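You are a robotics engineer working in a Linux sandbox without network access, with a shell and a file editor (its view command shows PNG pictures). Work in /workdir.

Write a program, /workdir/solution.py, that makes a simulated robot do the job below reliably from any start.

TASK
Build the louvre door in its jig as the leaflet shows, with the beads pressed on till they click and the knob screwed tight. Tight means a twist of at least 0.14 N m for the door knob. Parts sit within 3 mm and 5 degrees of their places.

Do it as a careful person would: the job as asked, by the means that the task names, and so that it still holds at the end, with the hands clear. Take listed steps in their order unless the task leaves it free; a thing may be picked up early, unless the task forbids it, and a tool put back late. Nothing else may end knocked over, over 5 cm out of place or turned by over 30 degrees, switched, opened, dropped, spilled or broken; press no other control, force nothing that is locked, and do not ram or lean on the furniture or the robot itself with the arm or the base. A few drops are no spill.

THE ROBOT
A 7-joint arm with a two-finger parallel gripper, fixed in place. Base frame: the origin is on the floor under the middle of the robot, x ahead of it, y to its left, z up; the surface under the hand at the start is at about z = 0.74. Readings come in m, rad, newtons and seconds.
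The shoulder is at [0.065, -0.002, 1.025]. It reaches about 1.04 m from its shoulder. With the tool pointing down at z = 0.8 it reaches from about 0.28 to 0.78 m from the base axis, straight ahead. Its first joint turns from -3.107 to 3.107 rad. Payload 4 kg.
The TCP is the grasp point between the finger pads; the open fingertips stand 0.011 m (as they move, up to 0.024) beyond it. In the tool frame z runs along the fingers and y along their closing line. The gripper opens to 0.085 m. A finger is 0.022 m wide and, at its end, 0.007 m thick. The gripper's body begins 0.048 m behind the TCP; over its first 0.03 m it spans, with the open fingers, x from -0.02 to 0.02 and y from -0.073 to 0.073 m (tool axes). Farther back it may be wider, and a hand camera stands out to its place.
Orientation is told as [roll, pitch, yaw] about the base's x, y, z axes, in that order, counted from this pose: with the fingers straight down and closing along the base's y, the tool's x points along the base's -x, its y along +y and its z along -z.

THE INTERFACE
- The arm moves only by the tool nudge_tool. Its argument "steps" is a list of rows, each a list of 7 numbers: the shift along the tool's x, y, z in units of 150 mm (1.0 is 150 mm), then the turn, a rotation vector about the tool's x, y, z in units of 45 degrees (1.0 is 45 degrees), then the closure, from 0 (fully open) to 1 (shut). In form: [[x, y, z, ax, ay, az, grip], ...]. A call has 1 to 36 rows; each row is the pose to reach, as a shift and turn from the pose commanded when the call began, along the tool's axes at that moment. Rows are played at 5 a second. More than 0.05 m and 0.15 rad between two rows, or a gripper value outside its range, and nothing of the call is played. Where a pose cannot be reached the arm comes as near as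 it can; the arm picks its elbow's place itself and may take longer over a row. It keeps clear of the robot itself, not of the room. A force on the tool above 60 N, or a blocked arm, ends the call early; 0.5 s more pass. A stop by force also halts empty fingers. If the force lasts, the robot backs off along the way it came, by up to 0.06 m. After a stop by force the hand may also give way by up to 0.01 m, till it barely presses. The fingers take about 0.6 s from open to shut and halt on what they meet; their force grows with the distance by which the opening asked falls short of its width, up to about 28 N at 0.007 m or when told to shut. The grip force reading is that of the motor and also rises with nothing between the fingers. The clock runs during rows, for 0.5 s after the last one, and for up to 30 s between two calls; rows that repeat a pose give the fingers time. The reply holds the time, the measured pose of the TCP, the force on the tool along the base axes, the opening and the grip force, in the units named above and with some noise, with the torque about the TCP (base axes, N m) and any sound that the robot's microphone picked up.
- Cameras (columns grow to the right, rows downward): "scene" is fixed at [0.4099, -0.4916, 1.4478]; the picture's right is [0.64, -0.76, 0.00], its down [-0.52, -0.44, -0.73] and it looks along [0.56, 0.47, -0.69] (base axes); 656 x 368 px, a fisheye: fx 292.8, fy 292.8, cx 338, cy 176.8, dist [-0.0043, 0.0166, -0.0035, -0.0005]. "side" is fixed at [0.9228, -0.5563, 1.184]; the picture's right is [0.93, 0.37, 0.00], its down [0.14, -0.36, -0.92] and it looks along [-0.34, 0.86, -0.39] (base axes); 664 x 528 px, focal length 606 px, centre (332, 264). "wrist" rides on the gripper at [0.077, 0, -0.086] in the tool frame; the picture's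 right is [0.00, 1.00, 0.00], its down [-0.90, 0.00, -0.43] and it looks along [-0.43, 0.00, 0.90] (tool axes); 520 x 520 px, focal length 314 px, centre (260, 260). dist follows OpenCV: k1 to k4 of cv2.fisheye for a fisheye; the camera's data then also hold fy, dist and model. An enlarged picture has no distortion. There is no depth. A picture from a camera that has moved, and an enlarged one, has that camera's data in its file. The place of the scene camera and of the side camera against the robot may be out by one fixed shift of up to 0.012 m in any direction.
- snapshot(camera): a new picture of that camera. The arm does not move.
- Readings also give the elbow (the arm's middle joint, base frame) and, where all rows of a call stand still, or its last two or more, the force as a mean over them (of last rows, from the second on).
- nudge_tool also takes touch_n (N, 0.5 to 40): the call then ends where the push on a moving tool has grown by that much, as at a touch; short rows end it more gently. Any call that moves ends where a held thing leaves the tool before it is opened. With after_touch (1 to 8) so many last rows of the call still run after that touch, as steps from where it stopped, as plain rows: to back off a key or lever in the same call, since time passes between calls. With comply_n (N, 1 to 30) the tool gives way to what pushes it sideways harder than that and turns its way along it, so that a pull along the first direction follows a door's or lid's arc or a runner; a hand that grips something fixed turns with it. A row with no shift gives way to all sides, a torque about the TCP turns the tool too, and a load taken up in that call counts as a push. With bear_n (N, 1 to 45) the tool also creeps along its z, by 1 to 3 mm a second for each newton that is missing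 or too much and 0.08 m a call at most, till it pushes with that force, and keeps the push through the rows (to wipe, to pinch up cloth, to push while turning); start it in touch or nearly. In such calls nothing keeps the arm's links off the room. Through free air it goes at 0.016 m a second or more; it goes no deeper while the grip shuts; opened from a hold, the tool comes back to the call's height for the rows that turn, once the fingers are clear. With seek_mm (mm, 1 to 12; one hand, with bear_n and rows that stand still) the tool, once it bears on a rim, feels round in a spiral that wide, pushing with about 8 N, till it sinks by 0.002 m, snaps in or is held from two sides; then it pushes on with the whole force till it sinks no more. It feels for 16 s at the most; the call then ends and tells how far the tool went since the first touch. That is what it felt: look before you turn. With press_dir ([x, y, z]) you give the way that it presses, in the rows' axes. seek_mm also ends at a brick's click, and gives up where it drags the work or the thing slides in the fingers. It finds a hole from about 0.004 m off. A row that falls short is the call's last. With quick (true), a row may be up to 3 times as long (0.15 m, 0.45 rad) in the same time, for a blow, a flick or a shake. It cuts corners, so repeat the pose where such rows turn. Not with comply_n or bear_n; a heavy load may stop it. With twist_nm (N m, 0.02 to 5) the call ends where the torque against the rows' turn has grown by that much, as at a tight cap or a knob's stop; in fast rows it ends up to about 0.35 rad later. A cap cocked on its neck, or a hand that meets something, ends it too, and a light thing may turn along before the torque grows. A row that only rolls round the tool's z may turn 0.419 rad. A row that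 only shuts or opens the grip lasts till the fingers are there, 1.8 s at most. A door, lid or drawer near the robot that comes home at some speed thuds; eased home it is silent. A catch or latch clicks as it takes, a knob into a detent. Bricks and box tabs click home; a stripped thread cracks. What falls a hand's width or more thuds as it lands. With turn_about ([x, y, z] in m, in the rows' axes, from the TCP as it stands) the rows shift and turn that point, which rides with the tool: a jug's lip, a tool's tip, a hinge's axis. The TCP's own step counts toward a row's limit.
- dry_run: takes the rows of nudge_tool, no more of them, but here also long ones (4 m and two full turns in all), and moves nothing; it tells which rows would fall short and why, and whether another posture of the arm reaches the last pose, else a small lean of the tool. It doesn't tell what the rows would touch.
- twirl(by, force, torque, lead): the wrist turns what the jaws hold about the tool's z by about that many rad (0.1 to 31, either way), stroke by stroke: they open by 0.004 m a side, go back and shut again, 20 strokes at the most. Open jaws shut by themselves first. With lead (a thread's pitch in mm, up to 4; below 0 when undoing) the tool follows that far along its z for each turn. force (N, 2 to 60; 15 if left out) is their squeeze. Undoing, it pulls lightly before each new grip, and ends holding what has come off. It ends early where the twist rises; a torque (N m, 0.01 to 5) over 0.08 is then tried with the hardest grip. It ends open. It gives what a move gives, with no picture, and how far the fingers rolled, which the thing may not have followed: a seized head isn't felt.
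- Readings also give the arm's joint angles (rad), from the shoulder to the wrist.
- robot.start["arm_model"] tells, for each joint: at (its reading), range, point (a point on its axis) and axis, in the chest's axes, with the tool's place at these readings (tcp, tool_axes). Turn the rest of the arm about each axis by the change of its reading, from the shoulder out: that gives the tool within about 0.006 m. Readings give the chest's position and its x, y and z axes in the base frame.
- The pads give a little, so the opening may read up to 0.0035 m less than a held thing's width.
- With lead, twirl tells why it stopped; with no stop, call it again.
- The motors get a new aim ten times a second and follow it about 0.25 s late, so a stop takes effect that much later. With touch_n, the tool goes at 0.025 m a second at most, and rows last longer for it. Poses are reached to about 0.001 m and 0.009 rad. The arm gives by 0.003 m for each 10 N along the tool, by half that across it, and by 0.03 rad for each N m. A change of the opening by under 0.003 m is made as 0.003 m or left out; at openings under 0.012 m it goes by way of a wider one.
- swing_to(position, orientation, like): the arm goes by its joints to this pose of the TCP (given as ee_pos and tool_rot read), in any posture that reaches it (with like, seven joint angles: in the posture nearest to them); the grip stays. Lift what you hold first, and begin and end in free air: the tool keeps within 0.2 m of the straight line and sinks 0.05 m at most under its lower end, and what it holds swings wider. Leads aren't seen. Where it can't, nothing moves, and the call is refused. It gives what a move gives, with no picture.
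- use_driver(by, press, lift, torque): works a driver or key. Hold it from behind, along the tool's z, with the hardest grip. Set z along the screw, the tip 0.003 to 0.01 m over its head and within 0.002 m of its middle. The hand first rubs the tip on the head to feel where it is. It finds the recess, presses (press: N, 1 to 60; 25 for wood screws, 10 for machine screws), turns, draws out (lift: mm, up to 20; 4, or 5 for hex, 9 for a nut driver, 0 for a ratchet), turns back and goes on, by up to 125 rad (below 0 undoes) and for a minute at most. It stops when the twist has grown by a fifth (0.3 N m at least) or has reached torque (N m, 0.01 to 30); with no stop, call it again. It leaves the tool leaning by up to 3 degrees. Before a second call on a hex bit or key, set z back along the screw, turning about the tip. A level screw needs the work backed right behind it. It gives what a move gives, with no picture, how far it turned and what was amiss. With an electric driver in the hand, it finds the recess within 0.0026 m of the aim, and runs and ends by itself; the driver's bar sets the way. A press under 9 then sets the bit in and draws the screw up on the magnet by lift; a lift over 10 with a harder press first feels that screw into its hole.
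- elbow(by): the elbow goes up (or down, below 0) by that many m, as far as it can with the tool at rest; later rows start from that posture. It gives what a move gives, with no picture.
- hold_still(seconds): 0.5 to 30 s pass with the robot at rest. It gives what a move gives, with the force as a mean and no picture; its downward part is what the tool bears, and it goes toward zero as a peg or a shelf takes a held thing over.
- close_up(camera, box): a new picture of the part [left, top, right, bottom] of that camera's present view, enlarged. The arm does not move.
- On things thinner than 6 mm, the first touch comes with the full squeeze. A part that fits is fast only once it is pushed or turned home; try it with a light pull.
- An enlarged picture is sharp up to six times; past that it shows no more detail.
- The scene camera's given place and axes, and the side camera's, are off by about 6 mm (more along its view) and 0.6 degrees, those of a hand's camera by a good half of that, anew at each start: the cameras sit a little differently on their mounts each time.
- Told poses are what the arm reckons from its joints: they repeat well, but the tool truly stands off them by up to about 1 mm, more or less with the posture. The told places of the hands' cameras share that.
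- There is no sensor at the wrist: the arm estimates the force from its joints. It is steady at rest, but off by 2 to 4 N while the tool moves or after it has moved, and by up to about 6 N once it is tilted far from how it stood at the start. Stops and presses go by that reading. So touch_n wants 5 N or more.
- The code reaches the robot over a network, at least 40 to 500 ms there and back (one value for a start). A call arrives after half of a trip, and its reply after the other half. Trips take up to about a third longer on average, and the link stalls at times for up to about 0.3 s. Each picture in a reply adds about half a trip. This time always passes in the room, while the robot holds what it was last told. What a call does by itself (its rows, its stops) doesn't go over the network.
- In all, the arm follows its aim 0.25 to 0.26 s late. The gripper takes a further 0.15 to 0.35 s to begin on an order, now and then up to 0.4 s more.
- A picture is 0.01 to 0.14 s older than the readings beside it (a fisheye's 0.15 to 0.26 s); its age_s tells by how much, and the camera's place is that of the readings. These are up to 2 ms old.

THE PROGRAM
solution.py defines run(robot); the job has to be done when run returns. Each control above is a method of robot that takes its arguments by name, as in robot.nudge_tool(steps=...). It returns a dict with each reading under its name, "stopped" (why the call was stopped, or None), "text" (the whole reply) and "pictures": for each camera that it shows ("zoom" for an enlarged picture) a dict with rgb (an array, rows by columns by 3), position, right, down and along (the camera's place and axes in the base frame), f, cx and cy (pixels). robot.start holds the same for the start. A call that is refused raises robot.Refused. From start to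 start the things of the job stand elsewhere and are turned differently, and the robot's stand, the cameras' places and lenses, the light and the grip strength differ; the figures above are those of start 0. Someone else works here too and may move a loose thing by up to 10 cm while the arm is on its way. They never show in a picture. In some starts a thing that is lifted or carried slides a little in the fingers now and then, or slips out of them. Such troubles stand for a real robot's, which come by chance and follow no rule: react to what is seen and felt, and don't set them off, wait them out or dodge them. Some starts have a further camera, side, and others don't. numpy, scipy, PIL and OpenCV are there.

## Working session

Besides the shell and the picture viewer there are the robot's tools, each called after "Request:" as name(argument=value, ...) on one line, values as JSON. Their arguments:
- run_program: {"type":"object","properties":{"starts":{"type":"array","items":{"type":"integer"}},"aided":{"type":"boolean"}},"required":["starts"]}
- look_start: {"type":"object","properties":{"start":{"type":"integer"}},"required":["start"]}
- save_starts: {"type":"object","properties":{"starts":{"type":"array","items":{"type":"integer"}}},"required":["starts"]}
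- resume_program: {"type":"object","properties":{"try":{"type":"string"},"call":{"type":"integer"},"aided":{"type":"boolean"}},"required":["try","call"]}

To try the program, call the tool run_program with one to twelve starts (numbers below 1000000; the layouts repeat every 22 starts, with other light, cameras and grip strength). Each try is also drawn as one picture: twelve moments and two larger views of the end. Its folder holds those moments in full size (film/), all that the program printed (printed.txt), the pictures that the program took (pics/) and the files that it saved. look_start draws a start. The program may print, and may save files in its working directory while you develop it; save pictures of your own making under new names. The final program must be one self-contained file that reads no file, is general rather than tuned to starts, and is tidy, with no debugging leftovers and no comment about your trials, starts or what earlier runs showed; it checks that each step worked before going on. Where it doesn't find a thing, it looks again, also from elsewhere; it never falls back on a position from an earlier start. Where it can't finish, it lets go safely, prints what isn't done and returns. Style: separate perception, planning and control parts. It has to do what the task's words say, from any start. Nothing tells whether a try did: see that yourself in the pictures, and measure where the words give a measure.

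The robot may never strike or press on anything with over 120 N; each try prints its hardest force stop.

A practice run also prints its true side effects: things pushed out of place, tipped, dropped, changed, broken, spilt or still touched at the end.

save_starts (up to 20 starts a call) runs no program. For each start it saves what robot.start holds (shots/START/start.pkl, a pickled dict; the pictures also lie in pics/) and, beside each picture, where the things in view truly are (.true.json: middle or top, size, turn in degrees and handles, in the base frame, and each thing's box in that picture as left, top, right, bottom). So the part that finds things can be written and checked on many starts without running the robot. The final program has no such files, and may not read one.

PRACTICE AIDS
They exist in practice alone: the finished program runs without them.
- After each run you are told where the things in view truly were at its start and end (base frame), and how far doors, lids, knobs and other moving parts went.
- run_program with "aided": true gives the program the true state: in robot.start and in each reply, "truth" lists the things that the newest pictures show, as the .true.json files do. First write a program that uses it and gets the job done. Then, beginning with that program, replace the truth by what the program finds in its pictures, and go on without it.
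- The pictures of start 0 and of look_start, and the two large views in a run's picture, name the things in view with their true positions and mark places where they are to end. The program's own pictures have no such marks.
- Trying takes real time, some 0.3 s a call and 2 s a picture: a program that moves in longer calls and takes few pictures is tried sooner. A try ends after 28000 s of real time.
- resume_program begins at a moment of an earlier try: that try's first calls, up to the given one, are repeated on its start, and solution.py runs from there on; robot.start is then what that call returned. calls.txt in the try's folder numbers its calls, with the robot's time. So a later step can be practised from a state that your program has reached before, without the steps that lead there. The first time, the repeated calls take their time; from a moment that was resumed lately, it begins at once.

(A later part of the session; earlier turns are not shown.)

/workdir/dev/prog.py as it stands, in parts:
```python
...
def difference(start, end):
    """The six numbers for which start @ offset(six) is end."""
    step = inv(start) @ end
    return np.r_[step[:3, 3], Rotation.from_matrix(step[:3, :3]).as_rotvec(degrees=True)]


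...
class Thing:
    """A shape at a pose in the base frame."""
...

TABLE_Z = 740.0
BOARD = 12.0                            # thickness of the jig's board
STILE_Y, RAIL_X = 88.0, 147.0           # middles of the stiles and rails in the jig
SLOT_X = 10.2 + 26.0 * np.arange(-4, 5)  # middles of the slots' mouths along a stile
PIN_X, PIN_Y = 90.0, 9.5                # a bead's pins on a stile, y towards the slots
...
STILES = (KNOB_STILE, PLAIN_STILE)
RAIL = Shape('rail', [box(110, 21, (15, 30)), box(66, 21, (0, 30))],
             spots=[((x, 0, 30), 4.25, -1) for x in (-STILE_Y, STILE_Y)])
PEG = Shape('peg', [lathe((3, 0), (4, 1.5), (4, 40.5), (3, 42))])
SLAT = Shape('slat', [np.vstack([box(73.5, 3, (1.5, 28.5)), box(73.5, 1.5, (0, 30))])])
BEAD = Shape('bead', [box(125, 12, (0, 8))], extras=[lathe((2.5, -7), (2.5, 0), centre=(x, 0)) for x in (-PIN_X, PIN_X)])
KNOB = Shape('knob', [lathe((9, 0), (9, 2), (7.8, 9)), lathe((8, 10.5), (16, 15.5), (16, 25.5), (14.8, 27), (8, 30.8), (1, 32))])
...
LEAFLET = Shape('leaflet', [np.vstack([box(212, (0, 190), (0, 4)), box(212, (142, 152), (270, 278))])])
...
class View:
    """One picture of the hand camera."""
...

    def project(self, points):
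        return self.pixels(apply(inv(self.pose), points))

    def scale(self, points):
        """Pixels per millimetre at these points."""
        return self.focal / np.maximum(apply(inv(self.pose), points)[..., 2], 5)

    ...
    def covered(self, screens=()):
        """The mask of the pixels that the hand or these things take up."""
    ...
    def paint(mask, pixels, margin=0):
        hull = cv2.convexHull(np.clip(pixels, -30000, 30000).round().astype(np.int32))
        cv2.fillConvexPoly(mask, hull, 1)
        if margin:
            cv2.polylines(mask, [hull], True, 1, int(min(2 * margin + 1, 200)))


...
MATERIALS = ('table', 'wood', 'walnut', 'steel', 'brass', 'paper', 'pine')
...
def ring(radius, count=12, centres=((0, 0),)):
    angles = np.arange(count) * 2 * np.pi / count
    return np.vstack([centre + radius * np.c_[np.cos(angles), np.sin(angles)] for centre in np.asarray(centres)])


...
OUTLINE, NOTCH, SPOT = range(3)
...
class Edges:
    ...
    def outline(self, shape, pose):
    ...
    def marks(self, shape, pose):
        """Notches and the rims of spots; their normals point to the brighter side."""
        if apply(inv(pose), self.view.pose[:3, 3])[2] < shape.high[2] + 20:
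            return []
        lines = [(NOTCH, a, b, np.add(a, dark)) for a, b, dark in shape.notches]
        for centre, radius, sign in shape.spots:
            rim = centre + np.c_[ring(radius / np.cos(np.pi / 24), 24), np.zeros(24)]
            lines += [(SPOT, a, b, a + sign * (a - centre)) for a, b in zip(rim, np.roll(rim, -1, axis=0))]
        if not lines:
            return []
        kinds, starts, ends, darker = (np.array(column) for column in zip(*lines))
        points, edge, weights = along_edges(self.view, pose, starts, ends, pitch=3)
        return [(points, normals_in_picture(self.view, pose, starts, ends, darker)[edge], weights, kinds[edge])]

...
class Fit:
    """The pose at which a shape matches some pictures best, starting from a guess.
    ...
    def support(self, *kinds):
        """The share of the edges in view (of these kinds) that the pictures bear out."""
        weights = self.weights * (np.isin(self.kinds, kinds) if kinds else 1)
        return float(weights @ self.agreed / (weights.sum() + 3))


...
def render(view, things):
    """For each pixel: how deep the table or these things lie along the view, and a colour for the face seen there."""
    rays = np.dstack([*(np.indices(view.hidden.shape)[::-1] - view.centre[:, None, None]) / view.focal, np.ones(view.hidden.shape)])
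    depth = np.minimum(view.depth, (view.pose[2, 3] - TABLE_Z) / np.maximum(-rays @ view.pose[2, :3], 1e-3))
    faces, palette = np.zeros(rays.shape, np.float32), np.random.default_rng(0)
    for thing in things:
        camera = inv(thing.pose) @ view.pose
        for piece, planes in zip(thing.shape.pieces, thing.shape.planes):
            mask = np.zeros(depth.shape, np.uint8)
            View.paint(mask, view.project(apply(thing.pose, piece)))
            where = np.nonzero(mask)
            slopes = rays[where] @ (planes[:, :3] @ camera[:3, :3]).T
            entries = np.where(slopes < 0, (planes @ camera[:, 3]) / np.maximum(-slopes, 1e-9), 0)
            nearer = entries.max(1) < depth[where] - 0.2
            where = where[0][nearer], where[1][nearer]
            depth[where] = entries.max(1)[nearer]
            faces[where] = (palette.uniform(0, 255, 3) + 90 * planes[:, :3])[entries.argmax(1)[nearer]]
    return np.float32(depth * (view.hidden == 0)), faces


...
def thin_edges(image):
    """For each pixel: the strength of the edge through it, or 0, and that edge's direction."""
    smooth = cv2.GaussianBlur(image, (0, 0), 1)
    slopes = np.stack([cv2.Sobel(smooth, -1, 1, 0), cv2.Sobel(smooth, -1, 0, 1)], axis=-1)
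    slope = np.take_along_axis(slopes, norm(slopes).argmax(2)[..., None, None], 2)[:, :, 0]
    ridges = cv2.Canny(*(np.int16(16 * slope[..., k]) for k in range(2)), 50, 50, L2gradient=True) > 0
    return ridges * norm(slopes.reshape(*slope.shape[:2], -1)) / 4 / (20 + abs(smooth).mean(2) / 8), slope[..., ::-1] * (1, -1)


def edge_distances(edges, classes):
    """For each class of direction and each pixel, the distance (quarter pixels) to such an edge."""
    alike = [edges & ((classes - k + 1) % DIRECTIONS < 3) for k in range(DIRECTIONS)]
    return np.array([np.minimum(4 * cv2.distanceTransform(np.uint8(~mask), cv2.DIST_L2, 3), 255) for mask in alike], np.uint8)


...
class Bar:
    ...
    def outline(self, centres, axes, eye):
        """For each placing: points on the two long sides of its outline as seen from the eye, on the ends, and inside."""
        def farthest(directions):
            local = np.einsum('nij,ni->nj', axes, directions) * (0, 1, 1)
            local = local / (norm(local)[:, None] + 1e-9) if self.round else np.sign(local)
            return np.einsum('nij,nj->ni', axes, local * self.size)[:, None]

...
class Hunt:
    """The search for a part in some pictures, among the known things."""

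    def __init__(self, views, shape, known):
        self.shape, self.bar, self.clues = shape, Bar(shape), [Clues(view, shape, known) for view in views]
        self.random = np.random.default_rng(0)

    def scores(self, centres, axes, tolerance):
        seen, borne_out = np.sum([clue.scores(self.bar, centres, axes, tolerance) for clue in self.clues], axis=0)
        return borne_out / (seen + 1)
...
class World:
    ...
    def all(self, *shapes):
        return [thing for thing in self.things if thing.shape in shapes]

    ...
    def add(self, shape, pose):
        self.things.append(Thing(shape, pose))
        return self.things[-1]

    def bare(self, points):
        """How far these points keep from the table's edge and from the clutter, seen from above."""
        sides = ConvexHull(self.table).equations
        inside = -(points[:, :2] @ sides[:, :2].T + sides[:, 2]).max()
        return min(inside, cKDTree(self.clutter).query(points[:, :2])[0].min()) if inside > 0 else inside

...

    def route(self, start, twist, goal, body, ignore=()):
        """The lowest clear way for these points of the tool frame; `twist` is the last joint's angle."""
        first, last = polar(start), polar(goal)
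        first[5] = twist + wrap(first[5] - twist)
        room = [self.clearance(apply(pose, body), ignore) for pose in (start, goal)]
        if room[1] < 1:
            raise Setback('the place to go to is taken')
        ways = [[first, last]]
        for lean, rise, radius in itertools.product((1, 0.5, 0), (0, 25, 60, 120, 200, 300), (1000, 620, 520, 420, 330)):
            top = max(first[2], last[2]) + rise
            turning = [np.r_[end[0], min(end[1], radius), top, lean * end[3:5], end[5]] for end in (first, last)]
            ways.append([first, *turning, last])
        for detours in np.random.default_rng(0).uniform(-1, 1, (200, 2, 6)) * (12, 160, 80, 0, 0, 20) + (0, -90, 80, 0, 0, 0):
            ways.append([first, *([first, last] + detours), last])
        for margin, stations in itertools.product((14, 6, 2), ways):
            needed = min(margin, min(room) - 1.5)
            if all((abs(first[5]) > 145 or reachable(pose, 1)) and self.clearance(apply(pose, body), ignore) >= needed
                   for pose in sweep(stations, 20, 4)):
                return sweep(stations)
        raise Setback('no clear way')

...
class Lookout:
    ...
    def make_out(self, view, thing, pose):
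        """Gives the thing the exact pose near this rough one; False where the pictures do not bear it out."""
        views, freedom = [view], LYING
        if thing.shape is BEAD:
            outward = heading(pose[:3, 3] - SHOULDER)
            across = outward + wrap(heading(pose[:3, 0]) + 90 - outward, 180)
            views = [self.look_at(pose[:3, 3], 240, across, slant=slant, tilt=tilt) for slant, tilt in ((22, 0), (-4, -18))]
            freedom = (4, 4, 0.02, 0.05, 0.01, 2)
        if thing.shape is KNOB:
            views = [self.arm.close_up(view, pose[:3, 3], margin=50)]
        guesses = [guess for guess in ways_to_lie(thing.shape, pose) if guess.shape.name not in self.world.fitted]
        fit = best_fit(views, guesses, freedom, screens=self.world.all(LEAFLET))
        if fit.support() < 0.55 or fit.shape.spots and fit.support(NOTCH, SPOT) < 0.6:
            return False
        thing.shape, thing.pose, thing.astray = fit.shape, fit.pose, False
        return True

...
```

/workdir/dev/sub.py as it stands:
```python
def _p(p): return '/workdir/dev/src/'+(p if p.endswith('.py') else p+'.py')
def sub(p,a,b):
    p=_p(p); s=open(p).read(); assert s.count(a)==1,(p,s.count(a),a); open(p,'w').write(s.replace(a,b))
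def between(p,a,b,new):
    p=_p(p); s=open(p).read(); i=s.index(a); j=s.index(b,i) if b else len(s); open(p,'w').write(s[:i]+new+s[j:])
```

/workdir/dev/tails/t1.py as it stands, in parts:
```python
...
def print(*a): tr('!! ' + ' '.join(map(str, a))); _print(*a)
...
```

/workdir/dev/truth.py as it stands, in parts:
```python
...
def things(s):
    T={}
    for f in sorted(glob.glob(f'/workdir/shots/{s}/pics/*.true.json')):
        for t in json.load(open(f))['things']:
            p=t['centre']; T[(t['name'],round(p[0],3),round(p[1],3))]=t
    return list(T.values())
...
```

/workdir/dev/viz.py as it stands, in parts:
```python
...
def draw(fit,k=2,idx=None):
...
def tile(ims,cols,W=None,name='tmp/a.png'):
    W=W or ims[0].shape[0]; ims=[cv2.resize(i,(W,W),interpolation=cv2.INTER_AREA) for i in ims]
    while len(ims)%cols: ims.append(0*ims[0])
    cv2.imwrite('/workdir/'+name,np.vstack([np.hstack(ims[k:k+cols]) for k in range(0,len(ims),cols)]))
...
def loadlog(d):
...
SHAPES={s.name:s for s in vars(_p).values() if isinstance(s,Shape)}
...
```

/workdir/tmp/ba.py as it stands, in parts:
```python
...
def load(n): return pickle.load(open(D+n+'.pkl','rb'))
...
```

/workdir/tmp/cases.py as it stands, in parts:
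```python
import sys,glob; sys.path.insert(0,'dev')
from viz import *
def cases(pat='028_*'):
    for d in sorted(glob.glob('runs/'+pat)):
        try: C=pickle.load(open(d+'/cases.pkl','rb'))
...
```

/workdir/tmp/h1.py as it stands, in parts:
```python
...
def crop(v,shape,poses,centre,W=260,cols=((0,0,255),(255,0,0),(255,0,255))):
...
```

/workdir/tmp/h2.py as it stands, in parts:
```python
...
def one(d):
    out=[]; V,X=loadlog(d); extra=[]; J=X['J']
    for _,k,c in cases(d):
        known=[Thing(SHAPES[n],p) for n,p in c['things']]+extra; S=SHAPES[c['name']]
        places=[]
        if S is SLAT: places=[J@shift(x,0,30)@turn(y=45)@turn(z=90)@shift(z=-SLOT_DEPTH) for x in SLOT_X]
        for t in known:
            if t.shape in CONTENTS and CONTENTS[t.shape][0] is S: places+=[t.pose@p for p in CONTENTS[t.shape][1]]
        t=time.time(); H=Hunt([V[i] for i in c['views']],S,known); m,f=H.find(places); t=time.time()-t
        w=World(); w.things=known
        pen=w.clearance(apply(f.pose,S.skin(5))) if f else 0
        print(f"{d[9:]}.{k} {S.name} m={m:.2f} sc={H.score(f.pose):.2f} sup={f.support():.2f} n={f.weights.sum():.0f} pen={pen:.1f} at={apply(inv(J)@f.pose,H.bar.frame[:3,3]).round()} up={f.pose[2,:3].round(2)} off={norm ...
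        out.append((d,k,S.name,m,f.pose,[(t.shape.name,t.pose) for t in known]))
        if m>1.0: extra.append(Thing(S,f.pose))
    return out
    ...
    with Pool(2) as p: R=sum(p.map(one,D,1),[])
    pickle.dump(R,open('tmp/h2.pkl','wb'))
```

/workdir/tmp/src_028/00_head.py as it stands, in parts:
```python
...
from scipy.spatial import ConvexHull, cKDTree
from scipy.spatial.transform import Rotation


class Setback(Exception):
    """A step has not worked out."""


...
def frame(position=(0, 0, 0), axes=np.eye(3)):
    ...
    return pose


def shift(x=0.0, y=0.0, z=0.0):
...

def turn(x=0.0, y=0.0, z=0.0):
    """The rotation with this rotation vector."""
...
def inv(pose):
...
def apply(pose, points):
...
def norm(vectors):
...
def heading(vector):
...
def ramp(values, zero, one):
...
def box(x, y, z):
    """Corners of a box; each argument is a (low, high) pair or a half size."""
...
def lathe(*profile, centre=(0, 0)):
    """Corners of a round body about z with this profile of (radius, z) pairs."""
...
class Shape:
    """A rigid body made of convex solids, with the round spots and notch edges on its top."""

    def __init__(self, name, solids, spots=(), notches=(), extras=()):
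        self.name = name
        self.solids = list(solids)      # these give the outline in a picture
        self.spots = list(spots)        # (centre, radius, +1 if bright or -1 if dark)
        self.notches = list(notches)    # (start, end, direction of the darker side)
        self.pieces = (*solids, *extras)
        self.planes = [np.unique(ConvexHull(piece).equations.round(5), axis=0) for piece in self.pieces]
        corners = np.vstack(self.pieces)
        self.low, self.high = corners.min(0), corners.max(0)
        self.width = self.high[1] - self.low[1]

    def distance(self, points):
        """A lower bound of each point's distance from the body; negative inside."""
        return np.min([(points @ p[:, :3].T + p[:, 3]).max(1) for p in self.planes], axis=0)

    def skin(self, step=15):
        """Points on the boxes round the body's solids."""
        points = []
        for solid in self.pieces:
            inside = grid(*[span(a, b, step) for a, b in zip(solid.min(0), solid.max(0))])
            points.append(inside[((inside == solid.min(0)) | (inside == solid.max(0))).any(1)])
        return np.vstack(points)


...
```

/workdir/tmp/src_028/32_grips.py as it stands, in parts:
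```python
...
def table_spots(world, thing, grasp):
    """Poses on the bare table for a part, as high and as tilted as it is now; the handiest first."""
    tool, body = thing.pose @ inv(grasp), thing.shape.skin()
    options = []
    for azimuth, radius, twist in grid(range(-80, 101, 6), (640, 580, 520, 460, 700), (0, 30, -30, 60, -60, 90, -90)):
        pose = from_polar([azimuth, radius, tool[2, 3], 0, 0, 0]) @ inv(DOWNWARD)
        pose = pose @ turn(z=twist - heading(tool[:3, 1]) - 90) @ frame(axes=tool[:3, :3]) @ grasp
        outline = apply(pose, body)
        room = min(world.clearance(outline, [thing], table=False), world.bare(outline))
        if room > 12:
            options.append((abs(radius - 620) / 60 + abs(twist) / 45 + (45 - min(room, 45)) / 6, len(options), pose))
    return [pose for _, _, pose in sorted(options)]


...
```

View /workdir/tmp/a.png

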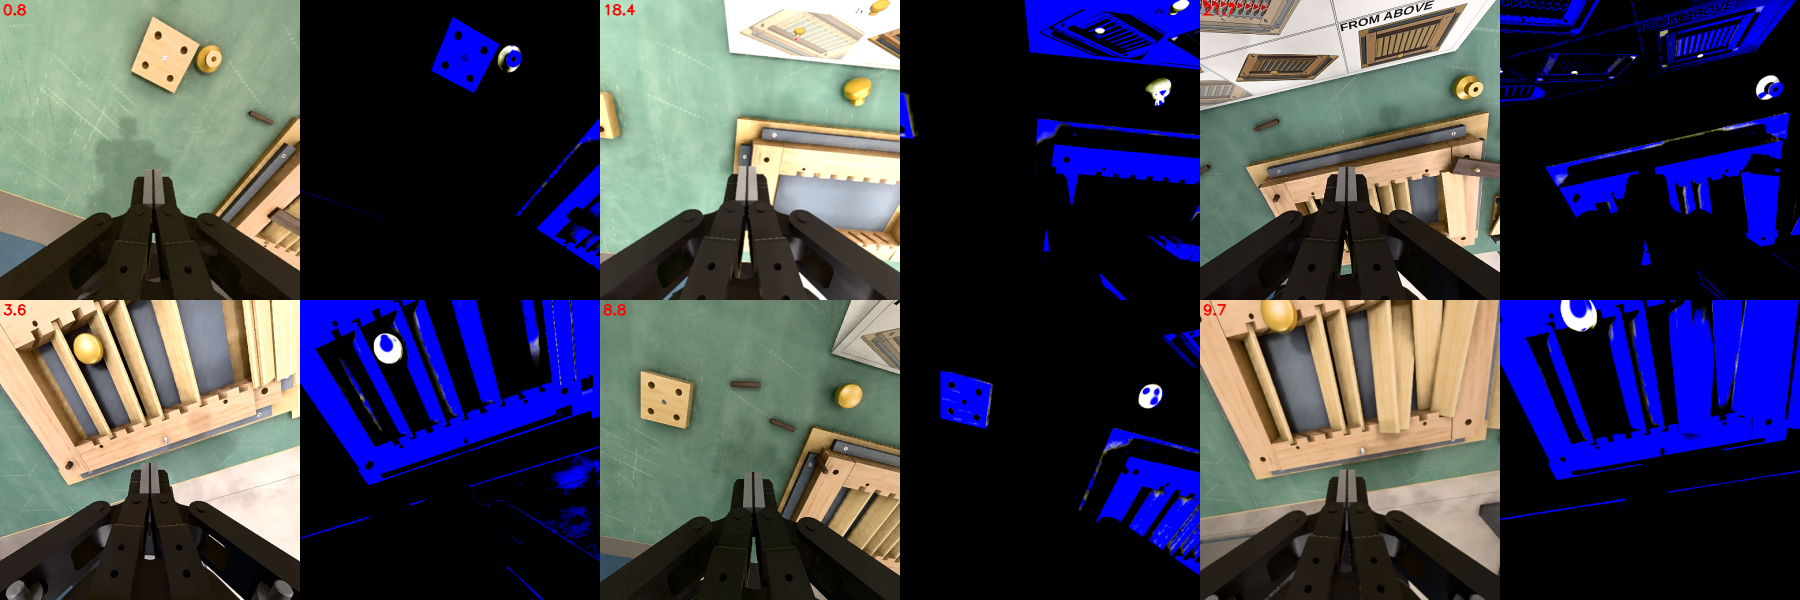

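```bash
cd /workdir; cat > dev/src/26_stray.py <<'E'
# ---- finding a part that may lie anyhow ----------------------------------------------

DIRECTIONS = 12                         # into how many classes the directions of edges are sorted


def render(view, things):
    """For each pixel: how deep the table or these things lie along the view, and a colour for the face seen there."""
    rays = view.rays(np.dstack(np.indices(view.hidden.shape)[::-1]))
    depth = (view.pose[2, 3] - TABLE_Z) / np.maximum(-rays @ view.pose[2, :3], 0.1)
    faces, palette = np.zeros(rays.shape, np.float32), np.random.default_rng(0)
    for thing in things:
        camera = inv(thing.pose) @ view.pose
        for piece, planes in zip(thing.shape.pieces, thing.shape.planes):
            mask = np.zeros(depth.shape, np.uint8)
            View.paint(mask, view.project(apply(thing.pose, piece)))
            where = np.nonzero(mask)
            slopes = rays[where] @ (planes[:, :3] @ camera[:3, :3]).T
            entries = np.where(slopes < 0, (planes @ camera[:, 3]) / np.maximum(-slopes, 1e-9), 0)
            nearer = entries.max(1) < depth[where] - 0.2
            where = where[0][nearer], where[1][nearer]
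            depth[where] = entries.max(1)[nearer]
            faces[where] = (palette.uniform(0, 255, 3) + 90 * planes[:, :3])[entries.argmax(1)[nearer]]
    return np.float32(depth * (view.hidden == 0)), faces


def direction_class(vectors):
    return np.round(np.arctan2(vectors[..., 1], vectors[..., 0]) / np.pi * DIRECTIONS).astype(int) % DIRECTIONS


def thin_edges(image):
    """For each pixel: the strength of the edge through it, or 0, and that edge's direction."""
    smooth = cv2.GaussianBlur(image, (0, 0), 1)
    slopes = np.stack([cv2.Sobel(smooth, -1, 1, 0), cv2.Sobel(smooth, -1, 0, 1)], axis=-1)
    slope = np.take_along_axis(slopes, norm(slopes).argmax(2)[..., None, None], 2)[:, :, 0]
    ridges = cv2.Canny(*(np.int16(16 * slope[..., k]) for k in range(2)), 50, 50, L2gradient=True) > 0
    return ridges * norm(norm(slopes)) / (80 + abs(smooth).mean(2) / 2), slope[..., ::-1] * (1, -1)


def edge_distances(edges, classes):
    """For each class of direction and each pixel, the distance (quarter pixels) to such an edge."""
    alike = [edges & ((classes - k + 1) % DIRECTIONS < 3) for k in range(DIRECTIONS)]
    return np.array([np.minimum(4 * cv2.distanceTransform(np.uint8(~mask), cv2.DIST_L2, 3), 255) for mask in alike], np.uint8)


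def attitudes(angles):
    return Rotation.from_euler('ZYX', angles, degrees=True)


class Sketch:
    """A part taken as a plain bar along x with an oblong or round section; the knob as a ball.

    A placing of it is six numbers: its middle's position, its yaw, its pitch and its roll.
    """

    def __init__(self, shape):
        corners = np.vstack(shape.solids)
        self.round, self.ball = shape in (PEG, KNOB), shape is KNOB
        self.frame = shift(z=20 if self.ball else corners[:, 2].max() / 2) @ turn(y=-90 * self.round)
        self.size = np.full(3, 15.0) if self.ball else apply(inv(self.frame), corners).max(0)
        # Rows of the outline: how far a point lies along the axis, over the end and aside; then the same for its tangent.
        half = [(0, x, y, 0, -y, x) for x, y in ring(1, 20)[:10]] if self.ball else (
            [(x, 0, 1, 1, 0, 0) for x in np.linspace(-0.95, 0.95, 8)] + [(1, 0.7, y, 0, 0, 1) for y in (-0.4, 0.4)])
        self.rim = np.vstack([half, np.negative(half)])
        self.inside = self.rim[::2, :3] * (0.9, 0.6, 0.6)

    def spans(self, centres, axes, eye):
        """For each placing, how its outline reaches along the axis, over an end and aside when seen from the eye."""
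        def farthest(directions):
            local = np.einsum('nij,ni->nj', axes, directions) * (self.ball, 1, 1)
            local = local / (norm(local)[:, None] + 1e-9) if self.round else np.sign(local)
            return np.einsum('nij,nj->ni', axes, local * self.size)

        across = np.cross(axes[..., 0], centres - eye)
        return np.stack([self.size[0] * axes[..., 0], farthest(np.cross(centres - eye, across)), farthest(across)], axis=1)


class Clues:
    """The edges over the table that the known things do not account for in a picture, and where it has a part's colour."""

    def __init__(self, view, shape, known, table):
        self.view = view
        view.depth, faces = render(view, known)
        expected, directions = thin_edges(faces)
        accounted = edge_distances(expected > 0.2, direction_class(directions))
        self.strength, self.directions = thin_edges(view.rgb.astype(np.float32))
        classes = direction_class(self.directions)
        spots = apply(view.pose, view.rays(np.dstack(np.indices(classes.shape)[::-1])) * view.depth[..., None])
        on_table = (inside(table, spots) > -30) & (view.covered([thing for thing in known if thing.shape is LEAFLET]) == 0)
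        self.strength *= on_table & (np.take_along_axis(accounted, classes[None], 0)[0] > 8)
        self.distances = [edge_distances(self.strength > least, classes) for least in (0.3, 0.8)]
        shares = dict(zip(MATERIALS, np.moveaxis(view.materials, 2, 0)))
        self.colour = np.maximum(shares['pine'], 0.6 * shares['walnut'])
        if shape in (PEG, BEAD, KNOB):
            self.colour = cv2.dilate(shares['brass'], np.ones((9, 9))) if shape is KNOB else shares['walnut']

    def guesses(self, sketch, count, random):
        """Placings that would each account for a bit of edge."""
        weights = np.minimum(self.strength, 1.5).astype(float) * cv2.dilate(self.colour, np.ones((5, 5))) + 1e-9
        rows, columns = np.unravel_index(random.choice(weights.size, count, p=weights.ravel() / weights.sum()), weights.shape)
        rays = self.view.rays(np.c_[columns, rows])
        points = apply(self.view.pose, rays * (self.view.depth[rows, columns] - random.uniform(0, 45, count))[:, None])
        across = np.cross(rays, np.c_[self.directions[rows, columns], np.zeros(count)]) @ self.view.pose[:3, :3].T
        angles = np.c_[heading(across.T) + 90 + random.normal(0, 2, count),
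                       random.normal(0, 1, count) * random.choice((0, 6, 2000 / sketch.size[0]), count, p=(0.4, 0.4, 0.2)),
                       random.choice((0, 90), count) + random.normal(0, 30, count) * random.integers(2, size=count)]
        sides = np.c_[random.uniform(-1, 1, count), random.choice((-1, 1), (count, 2))] * sketch.size
        return np.c_[points + attitudes(angles).apply(sides), angles]

    def scores(self, sketch, centres, axes, tolerance):
        """For each placing: the share of its outline in view, and the share that is borne out."""
        view, count = self.view, len(sketch.rim)
        spans = sketch.spans(centres, axes, view.pose[:3, 3]) @ view.pose[:3, :3]
        points = apply(inv(view.pose), centres)[:, None] + np.vstack([sketch.rim[:, :3], sketch.inside]) @ spans
        pixels = view.pixels(points)
        columns, rows = np.moveaxis(np.clip(pixels.round(), 0, len(view.depth) - 1).astype(int), 2, 0)
        seen = points[..., 2] < view.depth[rows, columns] + 2 + tolerance
        classes = direction_class(view.pixels(points[:, :count] + 0.1 * sketch.rim[:, 3:] @ spans) - pixels[:, :count])
        spread = 4 + 4 * tolerance * view.scale(centres)[:, None]
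        edges = sum(ramp(distances[classes, rows[:, :count], columns[:, :count]], spread, 0) for distances in self.distances) / 2
        colour = (self.colour[rows, columns] * seen)[:, count:].sum(1) / (seen[:, count:].sum(1) + 0.1)
        return seen[:, :count].mean(1), (edges * seen[:, :count]).mean(1) * (0.2 + 0.8 * colour)


ROLLS = [turn(x=roll) for roll in range(0, 360, 30)]
LOOKALIKES = {**dict.fromkeys(STILES, [roll @ turn(z=yaw) for roll in ROLLS for yaw in (0, 180)]), RAIL: ROLLS, BEAD: ROLLS[::6],
              KNOB: [turn(), turn(z=180), *(roll @ turn(z=tilt) for roll in ROLLS[::2] for tilt in (45, 90, 135))]}


class Hunt:
    """The search for a part in some pictures, among the known things."""

    def __init__(self, views, shape, known, table):
        self.views, self.shape, self.known, self.sketch = views, shape, known, Sketch(shape)
        self.clues = [Clues(view, shape, known, table) for view in views]
        self.random = np.random.default_rng(0)

    def scores(self, centres, axes, tolerance):
        seen, borne_out = np.sum([clue.scores(self.sketch, centres, axes, tolerance) for clue in self.clues], axis=0)
        return borne_out / (seen + 1)

    def score(self, pose):
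        pose = pose @ self.sketch.frame
        return self.scores(pose[None, :3, 3], pose[None, :3, :3], 1)[0]

    def likeliest(self, count):
        """Rough poses, found by varying the better of many guesses again and again."""
        placings = np.vstack([clue.guesses(self.sketch, 5000, self.random) for clue in self.clues])
        for tolerance, keep in ((6, 400), (5, 300), (4, 200), (3, 150), (2.5, 100), (2, 60), (1.5, 40), (1.2, 30), (1, 20), (1, count)):
            placings = placings[np.argsort(-self.scores(placings[:, :3], attitudes(placings[:, 3:]).as_matrix(), tolerance))]
            cells = (placings[:, :3] / (1.5 * tolerance if keep > count else 5)).round()
            best = placings[np.sort(np.unique(cells, axis=0, return_index=True)[1])[:keep]]
            placings = np.vstack([best, self.varied(best[np.arange(8000) % len(best)], tolerance)])
        return [frame(placing[:3], attitudes(placing[3:] * (not self.sketch.ball)).as_matrix()) @ inv(self.sketch.frame) for placing in best]

    def varied(self, placings, tolerance):
        steps = self.random.normal(0, tolerance, placings.shape) * self.random.integers(2, size=placings.shape)
        swing = np.degrees(1 / self.sketch.size[0])
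        return placings + np.c_[attitudes(placings[:, 3:] * (1, 1, 0)).apply(steps[:, :3] * (2, 0.5, 1)),
                                steps[:, 3:] * (0.7 * swing, 1.5 * swing, 5)]

    def fits(self, pose):
        """Exact poses near a rough one, for each way of lying that has much the same outline."""
        middle, swing = self.sketch.frame, 20 if self.sketch.ball else np.degrees(2.5 / self.sketch.size[0])
        whole = Shape(self.shape.name, self.shape.pieces, self.shape.spots, self.shape.notches)
        return [Fit(self.views, whole, pose @ middle @ other @ inv(middle), (2, 2, 2, 0.01 if self.sketch.round else 8, swing, swing),
                    reach=3, pivot=middle) for other in LOOKALIKES.get(self.shape, [turn()])]

    def find(self, seats):
        """The best (merit, pose); `seats` are poses in slots and holes, into which the part may have slid."""
        poses = self.likeliest(1 if self.shape in LOOKALIKES else 3) + sorted(seats, key=self.score)[-2:]
        least, skin = 0.6 * max(map(self.score, poses)), self.shape.skin(4)
        skin, found = np.vstack([skin[self.shape.distance(skin) < 0.5], *self.shape.pieces]), []
        for fit in (fit for pose in poses if self.score(pose) >= least for fit in self.fits(pose)):
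            sunk = any(norm(apply(fit.pose, self.sketch.frame[:3, 3]) - apply(seat, self.sketch.frame[:3, 3])) < 40 for seat in seats)
            room = clearance(apply(fit.pose, skin), [] if sunk else self.known)
            doubt = ramp(room, -1.5, -12) + (not sunk) * ramp(room, 2.5, 25)
            found.append((self.score(fit.pose) + fit.support() + 0.3 * fit.support(NOTCH, SPOT) - 0.5 * doubt, fit.pose))
        return max(found, key=lambda pair: pair[0])
E
python3 - <<'E'
import sys; sys.path.insert(0,'dev')
from sub import *
open('dev/src/00_head.py','a').write('''

def clearance(points, things, floor=TABLE_Z):
    """How far these points keep from the things and from the height of the floor under them (50 at the most)."""
    least = min(50.0, points[:, 2].min() - floor)
    for thing in things:
        local, reach = apply(inv(thing.pose), points), max(least, 0)
        local = local[((local > thing.shape.low - reach) & (local < thing.shape.high + reach)).all(1)]
        if len(local):
            least = min(least, thing.shape.distance(local).min())
    return least


def inside(corners, points):
    """How far each point lies inside the polygon with these corners, seen from above."""
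    sides = ConvexHull(corners).equations
    return -(points[..., :2] @ sides[:, :2].T + sides[:, 2]).max(-1)
''')
sub('00_head','''class Setback(Exception):''','''TABLE_Z = 740.0


class Setback(Exception):''')
sub('00_head','''import Rotation


TABLE_Z''','''import Rotation

TABLE_Z''')
sub('10_kit','TABLE_Z = 740.0\n','')
between('30_planning','        sides = ConvexHull(self.table)','    def route(','''        margin = inside(self.table, points).min()
        return min(margin, cKDTree(self.clutter).query(points[:, :2])[0].min()) if margin > 0 else margin

    def clearance(self, points, ignore=(), floor=TABLE_Z):
        return clearance(points, [thing for thing in self.things if thing not in ignore], floor)

''')
s=open('dev/src/32_grips.py').read().replace('table=False','floor=0'); open('dev/src/32_grips.py','w').write(s)
sub('20_perception','''    def project(self, points):''','''    def rays(self, pixels):
        """The points at a depth of 1 that these pixels see, in the camera's frame."""
        return np.concatenate([(pixels - self.centre) / self.focal, np.ones((*pixels.shape[:-1], 1))], axis=-1)

    def project(self, points):''')
between('22_fit','''        """Notches and the rims''','        if not lines:','''        """Notches and the rims of spots that face the camera; their normals point to the brighter side."""
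        eye = apply(inv(pose), self.view.pose[:3, 3])
        from_above, from_below = eye[2] > shape.high[2] + 20, eye[2] < -0.5 * norm(eye)
        lines = [(NOTCH, a, b, np.add(a, dark)) for a, b, dark in shape.notches if from_above]
        for centre, radius, sign in shape.spots:
            if from_above if centre[2] > 0 else from_below:
                rim = centre + np.c_[ring(radius / np.cos(np.pi / 24), 24), np.zeros(24)]
                lines += [(SPOT, a, b, a + sign * (a - centre)) for a, b in zip(rim, np.roll(rim, -1, axis=0))]
''')
between('10_kit',"BEAD = Shape(","\nJIG = ",'''BEAD = Shape('bead', [box(125, 12, (0, 8))], spots=[((x, 0, -7), 2.3, 1) for x in (-PIN_X, PIN_X)],
             extras=[lathe((2.5, -7), (2.5, 0), centre=(x, 0)) for x in (-PIN_X, PIN_X)])
KNOB = Shape('knob', [lathe((9, 0), (9, 2), (7.8, 9)), lathe((8, 10.5), (16, 15.5), (16, 25.5), (14.8, 27), (8, 30.8), (1, 32))],
             spots=[((0, 0, 0), 3, -1)])
''')
sub('00_head','with the round spots and notch edges on its top.','with notch edges on its top and round spots on its top or underside.')
sub('50_lookout',"fit.shape.spots and fit.support(NOTCH, SPOT) < 0.6","fit.shape in (*STILES, RAIL) and fit.support(NOTCH, SPOT) < 0.6")
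s=open('tmp/h2.py').read()
s=s.replace("S,known); m,f=H.find(places); t=time.time()-t","S,known,c['table']); m,P=H.find(places); t=time.time()-t")
s=s.replace("pen=w.clearance(apply(f.pose,S.skin(5))) if f else 0","sk=S.skin(4); pen=w.clearance(apply(P,np.vstack([sk[S.distance(sk)<.5],*S.pieces])))").replace("sup={f.support():.2f} n={f.weights.sum():.0f} ","").replace('f.pose','P').replace('H.bar','H.sketch').replace('if m>1.0','if m>1.1')
open('tmp/h2.py','w').write(s)
E
python3 dev/build.py; OMP_NUM_THREADS=1 timeout 570 python3 tmp/h2.py | sort -k2,2 -s | sed -E 's/ +/ /g; s/\. / /g; s/\.\]/]/g' | grep -v "slat m=1.[2-9]"
```

```text
built 1847 lines
0.6 bead m=1.39 sc=0.49 pen=-0.9 at=[213 78 33] up=[0.12 0.53 0.84] off=129 t=3
0.7 bead m=1.29 sc=0.51 pen=-3.2 at=[-18 -14 48] up=[-0.1 0.46 0.88] off=81 t=3
1.6 bead m=1.37 sc=0.50 pen=-2.9 at=[158 88 37] up=[-0.09 -0.45 0.89] off=140 t=4
10.7 bead m=1.09 sc=0.33 pen=-0.9 at=[213 77 31] up=[0.13 0.32 0.94] off=130 t=4
18.2 bead m=1.40 sc=0.51 pen=-1.4 at=[342 30 8] up=[-0 0.45 0.89] off=18 t=4
18.3 bead m=1.41 sc=0.57 pen=0.1 at=[532 -36 0] up=[-0 0.81 0.58] off=88 t=4
15.7 bead m=1.25 sc=0.43 pen=-1.0 at=[ 99 103 37] up=[-0.05 -0.15 0.99] off=99 t=4
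15.8 bead m=1.26 sc=0.43 pen=-3.0 at=[137 4 46] up=[-0.3 -0.07 0.95] off=124 t=4
21.5 bead m=1.25 sc=0.46 pen=-3.0 at=[228 59 36] up=[-0.15 0.79 0.59] off=148 t=4
21.6 bead m=1.21 sc=0.46 pen=-3.6 at=[352 52 7] up=[ 0.02 -0.45 -0.89] off=142 t=4
3.5 bead m=1.37 sc=0.48 pen=0.7 at=[269 63 27] up=[-0.07 0.45 0.89] off=151 t=3
8.7 bead m=1.48 sc=0.57 pen=-0.8 at=[282 59 26] up=[0.13 0.68 0.73] off=135 t=4
9.5 bead m=1.36 sc=0.50 pen=-2.2 at=[247 92 22] up=[-0.19 -0.43 0.88] off=125 t=4
9.6 bead m=1.53 sc=0.62 pen=1.0 at=[278 207 1] up=[-0 0.81 0.58] off=10 t=3
1.0 knob stile m=1.68 sc=0.42 pen=0.1 at=[-245 1 3] up=[ 0 -0.01 1 ] off=4 t=11
0.8 knob m=0.93 sc=0.35 pen=-0.9 at=[-357 144 5] up=[ 0.99 -0.01 -0.14] off=99 t=10
10.0 knob stile m=1.05 sc=0.37 pen=1.1 at=[-248 -18 4] up=[-0 0 1] off=3 t=12
18.4 knob m=0.95 sc=0.27 pen=-1.4 at=[-37 194 3] up=[-0.92 0.16 0.35] off=150 t=9
15.9 knob m=1.17 sc=0.44 pen=-0.1 at=[-76 175 9] up=[0.14 0.12 0.98] off=55 t=11
2.0 knob stile m=1.65 sc=0.44 pen=-0.5 at=[-158 -9 25] up=[-0 -0.01 1 ] off=83 t=11
21.7 knob m=0.99 sc=0.39 pen=2.4 at=[160 180 7] up=[ 0.99 0.01 -0.11] off=165 t=9
3.6 knob m=1.13 sc=0.33 pen=0.0 at=[-49 37 25] up=[-0.21 -0.61 0.77] off=105 t=9
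8.8 knob m=1.20 sc=0.40 pen=1.7 at=[-171 192 10] up=[ 0.34 -0.67 0.66] off=130 t=10
9.7 knob m=1.04 sc=0.28 pen=1.0 at=[-54 69 52] up=[ 0.57 -0.36 0.74] off=128 t=9
0.0 peg m=1.19 sc=0.39 pen=-0.8 at=[-239 113 -8] up=[-0.91 -0.42 0.03] off=77 t=4
0.1 peg m=0.53 sc=0.28 pen=-4.2 at=[-418 -225 -5] up=[-0.77 -0.52 0.38] off=503 t=4
0.2 peg m=0.63 sc=0.39 pen=16.7 at=[-241 427 20] up=[-0.66 0.41 0.63] off=257 t=3
1.1 peg m=1.12 sc=0.25 pen=-8.6 at=[-428 102 14] up=[ 0.01 -0.01 1 ] off=1 t=3
1.2 peg m=1.44 sc=0.47 pen=-0.6 at=[-374 50 -9] up=[-0.2 0.98 -0 ] off=105 t=3
10.1 peg m=1.11 sc=0.28 pen=0.0 at=[-392 108 17] up=[-0.85 0.35 0.39] off=124 t=4
10.2 peg m=0.29 sc=0.30 pen=-5.3 at=[-116 109 8] up=[-0.99 0.12 0.01] off=41 t=4
10.3 peg m=1.18 sc=0.41 pen=-0.5 at=[-185 190 -9] up=[-0.98 -0.2 -0 ] off=25 t=4
15.0 peg m=1.47 sc=0.54 pen=-0.5 at=[-237 86 -8] up=[-0.99 0.12 -0.01] off=90 t=4
15.1 peg m=0.60 sc=0.21 pen=5.1 at=[-345 440 6] up=[-0.66 0.55 0.5 ] off=348 t=3
15.2 peg m=1.33 sc=0.44 pen=-0.2 at=[-235 190 -8] up=[-1 -0.03 -0.02] off=112 t=4
21.0 peg m=1.31 sc=0.39 pen=-1.2 at=[-281 143 -9] up=[0.99 0.14 0.01] off=92 t=4
21.1 peg m=1.40 sc=0.46 pen=-0.5 at=[-134 194 -8] up=[-1 -0.08 -0.01] off=91 t=4
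3.1 peg m=1.55 sc=0.60 pen=-0.2 at=[-232 109 -8] up=[-0.82 0.58 -0.02] off=74 t=3
8.0 peg m=0.25 sc=0.26 pen=21.5 at=[ 53 -180 22] up=[-0.76 -0.48 0.44] off=334 t=3
8.1 peg m=1.29 sc=0.33 pen=-0.9 at=[-238 126 -8] up=[-0.14 -0.99 0.01] off=110 t=4
8.2 peg m=0.77 sc=0.38 pen=3.7 at=[-592 412 3] up=[-0.9 0.18 0.4 ] off=457 t=4
9.0 peg m=1.17 sc=0.29 pen=-1.4 at=[-314 2 -9] up=[-0.99 -0.17 -0.03] off=188 t=3
13.0 plain stile m=1.62 sc=0.39 pen=-0.2 at=[-298 22 3] up=[-0 0 1] off=85 t=10
2.1 plain stile m=1.15 sc=0.39 pen=-14.5 at=[-69 92 31] up=[ 0.03 -0.1 0.99] off=68 t=10
13.1 rail m=1.77 sc=0.51 pen=-0.3 at=[-453 -9 4] up=[-0.02 -0 1 ] off=140 t=6
13.2 rail m=1.63 sc=0.45 pen=-3.3 at=[311 40 20] up=[0.06 0.33 0.94] off=115 t=6
2.2 rail m=1.22 sc=0.51 pen=3.2 at=[-85 -42 26] up=[ 0.02 -0.18 0.98] off=79 t=7
2.3 rail m=0.85 sc=0.41 pen=-14.9 at=[-57 75 21] up=[-0.06 -0.43 -0.9 ] off=45 t=6
3.0 rail m=1.29 sc=0.32 pen=-1.2 at=[-579 21 8] up=[-0 1 0.01] off=119 t=6
6.0 rail m=1.29 sc=0.34 pen=-2.4 at=[-146 0 15] up=[-0 -0.1 0.99] off=3 t=7
6.1 rail m=1.68 sc=0.50 pen=0.4 at=[437 188 2] up=[-0 -0 1] off=5 t=6
0.5 slat m=0.43 sc=0.44 pen=-1.8 at=[-576 188 13] up=[-0.16 0.17 0.97] off=660 t=3
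1.3 slat m=0.78 sc=0.35 pen=-14.0 at=[166 -24 15] up=[-0 0.95 -0.33] off=30 t=4
18.0 slat m=0.76 sc=0.54 pen=-12.1 at=[ 71 -167 3] up=[-0.25 0.97 -0.06] off=88 t=4
3.3 slat m=1.10 sc=0.44 pen=-6.8 at=[140 1 -1] up=[ 0 -0.25 0.97] off=7 t=3
8.3 slat m=0.75 sc=0.33 pen=-27.8 at=[ -34 -219 -24] up=[-0.01 -0.36 0.93] off=26 t=4
9.2 slat m=0.85 sc=0.28 pen=2.2 at=[-620 -199 14] up=[0.14 0.45 0.88] off=793 t=3
```

```bash
cd /workdir; cat > tmp/h3.py <<'E'
import sys; sys.path.insert(0,'dev'); sys.path.insert(0,'tmp')
from viz import *
from cases import cases
from h1 import crop
R={f'{r[0][9:]}.{r[1]}':r for r in pickle.load(open('tmp/h2.pkl','rb'))}
ims=[]; W=int(sys.argv[1])
for key in sys.argv[2:]:
    at=key.endswith('@'); key=key.rstrip('@')
    d,k,name,m,P,known=R[key]; c=[c for _,j,c in cases(d) if j==k][0]; V,X=loadlog(d); S=SHAPES[name]
    for i in c['views']:
        im=crop(V[i],BEAD if at else S,[] if at else [P],np.r_[c['at'][:2],760] if at else apply(P,Sketch(S).frame[:3,3]),W); cv2.putText(im,key,(3,16),0,.55,(0,255,255),2); ims.append(im)
tile(ims,8,W)
E
python3 tmp/h3.py 235 0.8 18.4 15.9 21.7 3.6 8.8 9.7 21.6 9.5 0.1@ 10.2@ 8.0@
```

```text
(no output)
```

View /workdir/tmp/a.png

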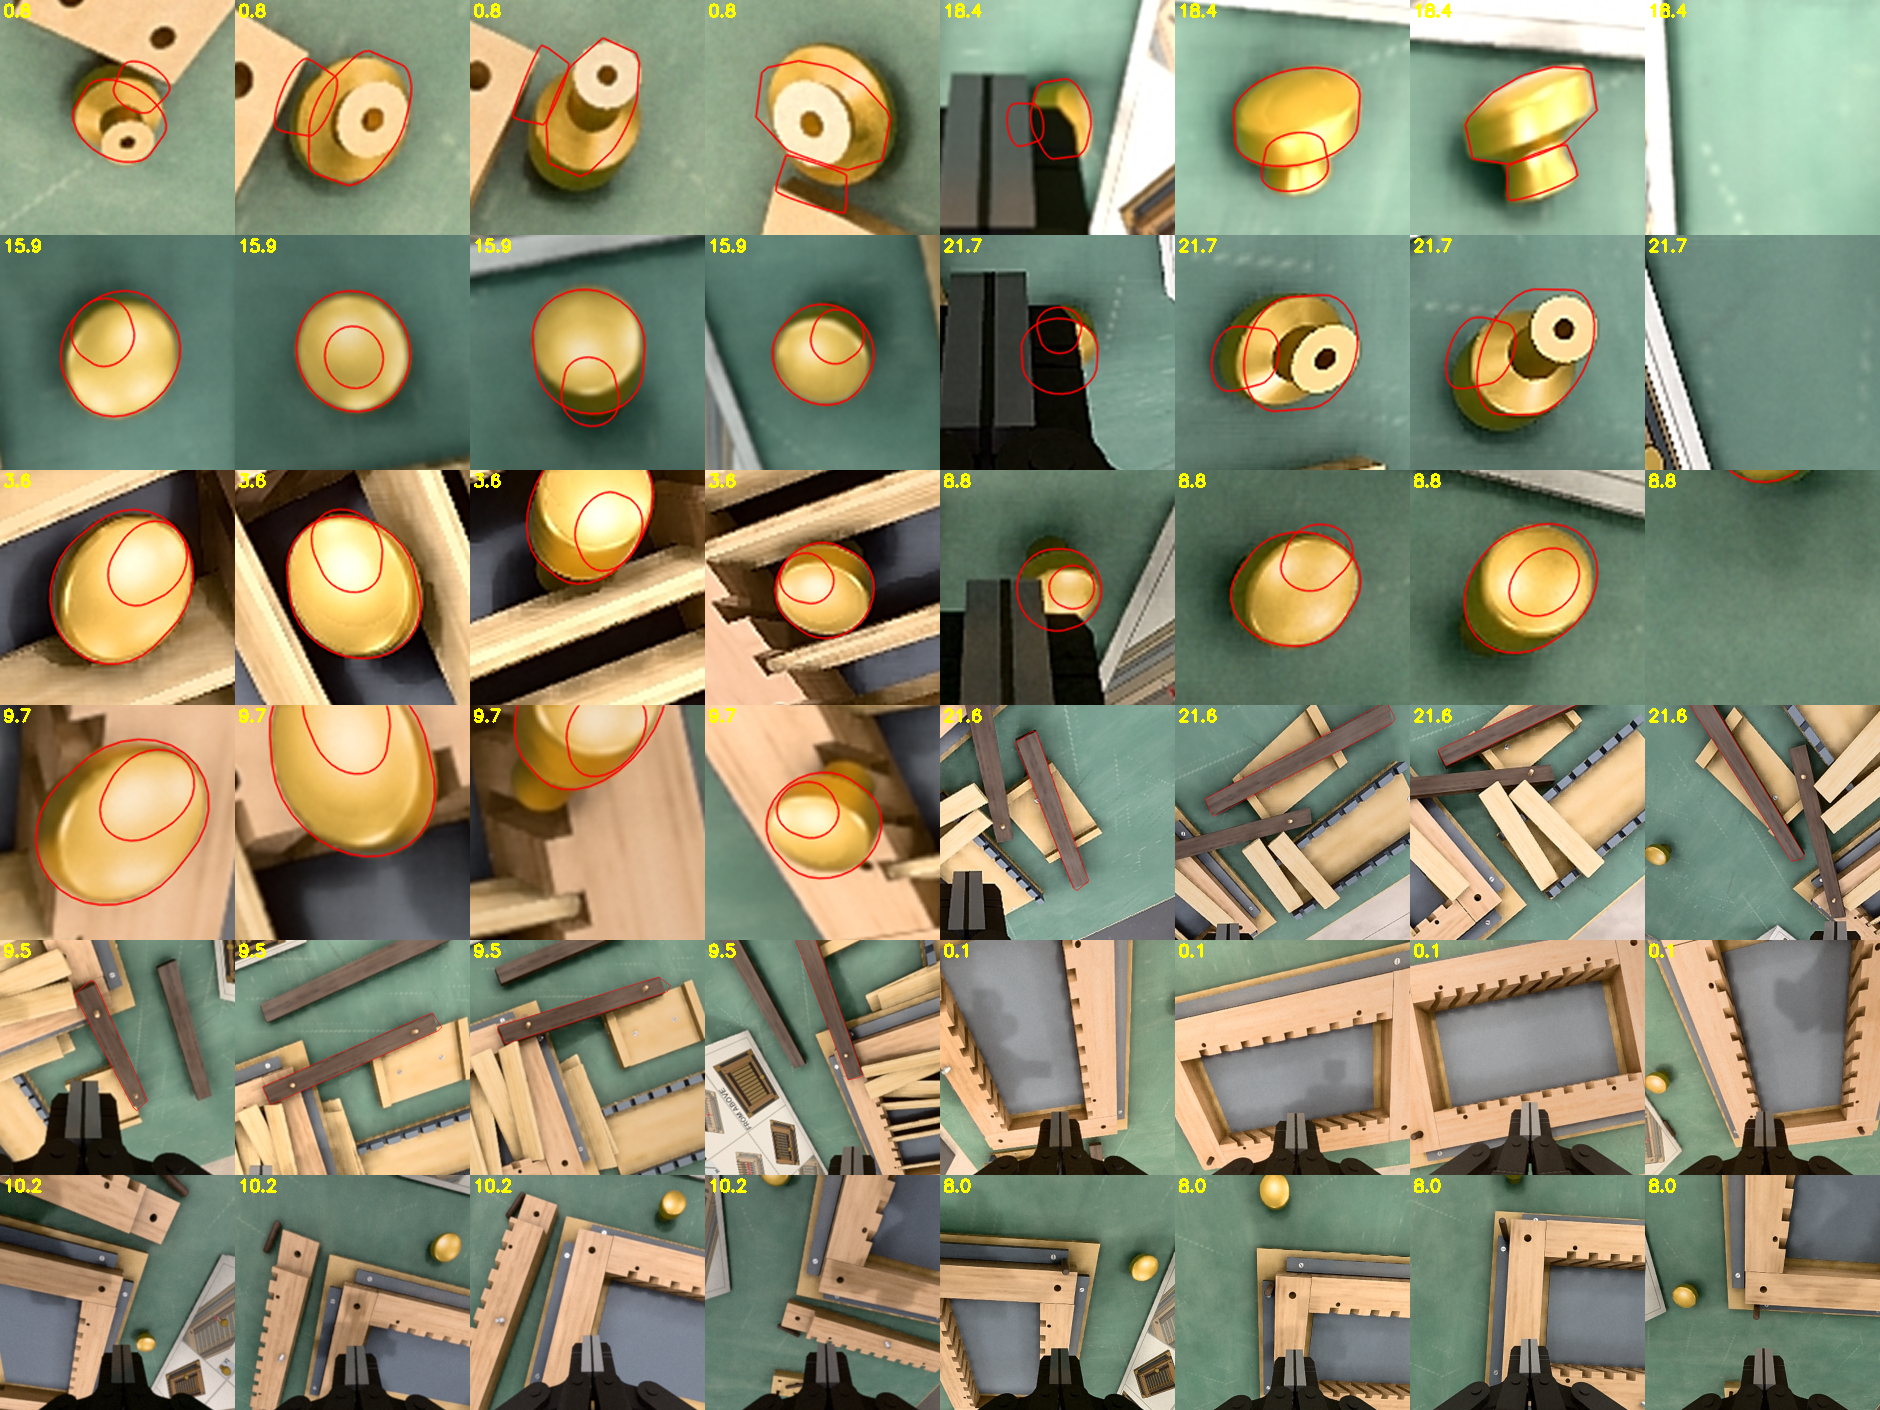

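```bash
cd /workdir; cat > tmp/h4.py <<'E'
import sys; sys.path.insert(0,'dev'); sys.path.insert(0,'tmp')
from viz import *
from cases import cases
from h1 import crop
R={f'{r[0][9:]}.{r[1]}':r for r in pickle.load(open('tmp/h2.pkl','rb'))}
def load(key):
    d,k,name,m,P,known=R[key]; c=[c for _,j,c in cases(d) if j==k][0]; V,X=loadlog(d); S=SHAPES[name]
    return Hunt([V[i] for i in c['views']],S,[Thing(SHAPES[n],p) for n,p in known],c['table']),P,X['J'],c
if __name__=='__main__':
    H,P,J,c=load('9.5'); print([round(H.score(P@shift(x)),2) for x in range(-16,17,2)])
    ims=[]
    for f in H.fits(P): print(f.support(),f.support(SPOT),difference(P,f.pose))
    for im,v in zip(draw(f,3),H.views[1:3] and H.views):
        x,y=np.clip(v.project(P[:3,3])*3,400,1160).astype(int); ims.append(im[y-400:y+400,x-400:x+400])
    H,P,J,c=load('8.0')
    for cl in H.clues:
        im=cl.view.rgb[...,::-1].copy(); im[cl.strength>.3]=(0,255,0); im[cl.strength>.8]=(0,255,255); im2=np.uint8(255*np.dstack([cl.colour]*3))
        x,y=np.clip(cl.view.project(apply(J,(-175,95,25))),60,460).astype(int); ims.append(np.vstack([i[y-30:y+30,x-60:x+60] for i in(im,im2)]))
    tile(ims,4,470)
E
python3 tmp/h4.py
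```

```text
[np.float64(0.36), np.float64(0.35), np.float64(0.39), np.float64(0.44), np.float64(0.45), np.float64(0.43), np.float64(0.44), np.float64(0.49), np.float64(0.5), np.float64(0.42), np.float64(0.41), np.float64(0.4), np.float64(0.37), np.float64(0.39), np.float64(0.39), np.float64(0.38), np.float64(0.41)]
0.8948393919703908 0.0 [ 0.01  0.   -0.    0.   -0.01 -0.01]
0.8183128137640224 0.027640588436845928 [  0.     0.     8.   179.96  -0.01   0.01]
```

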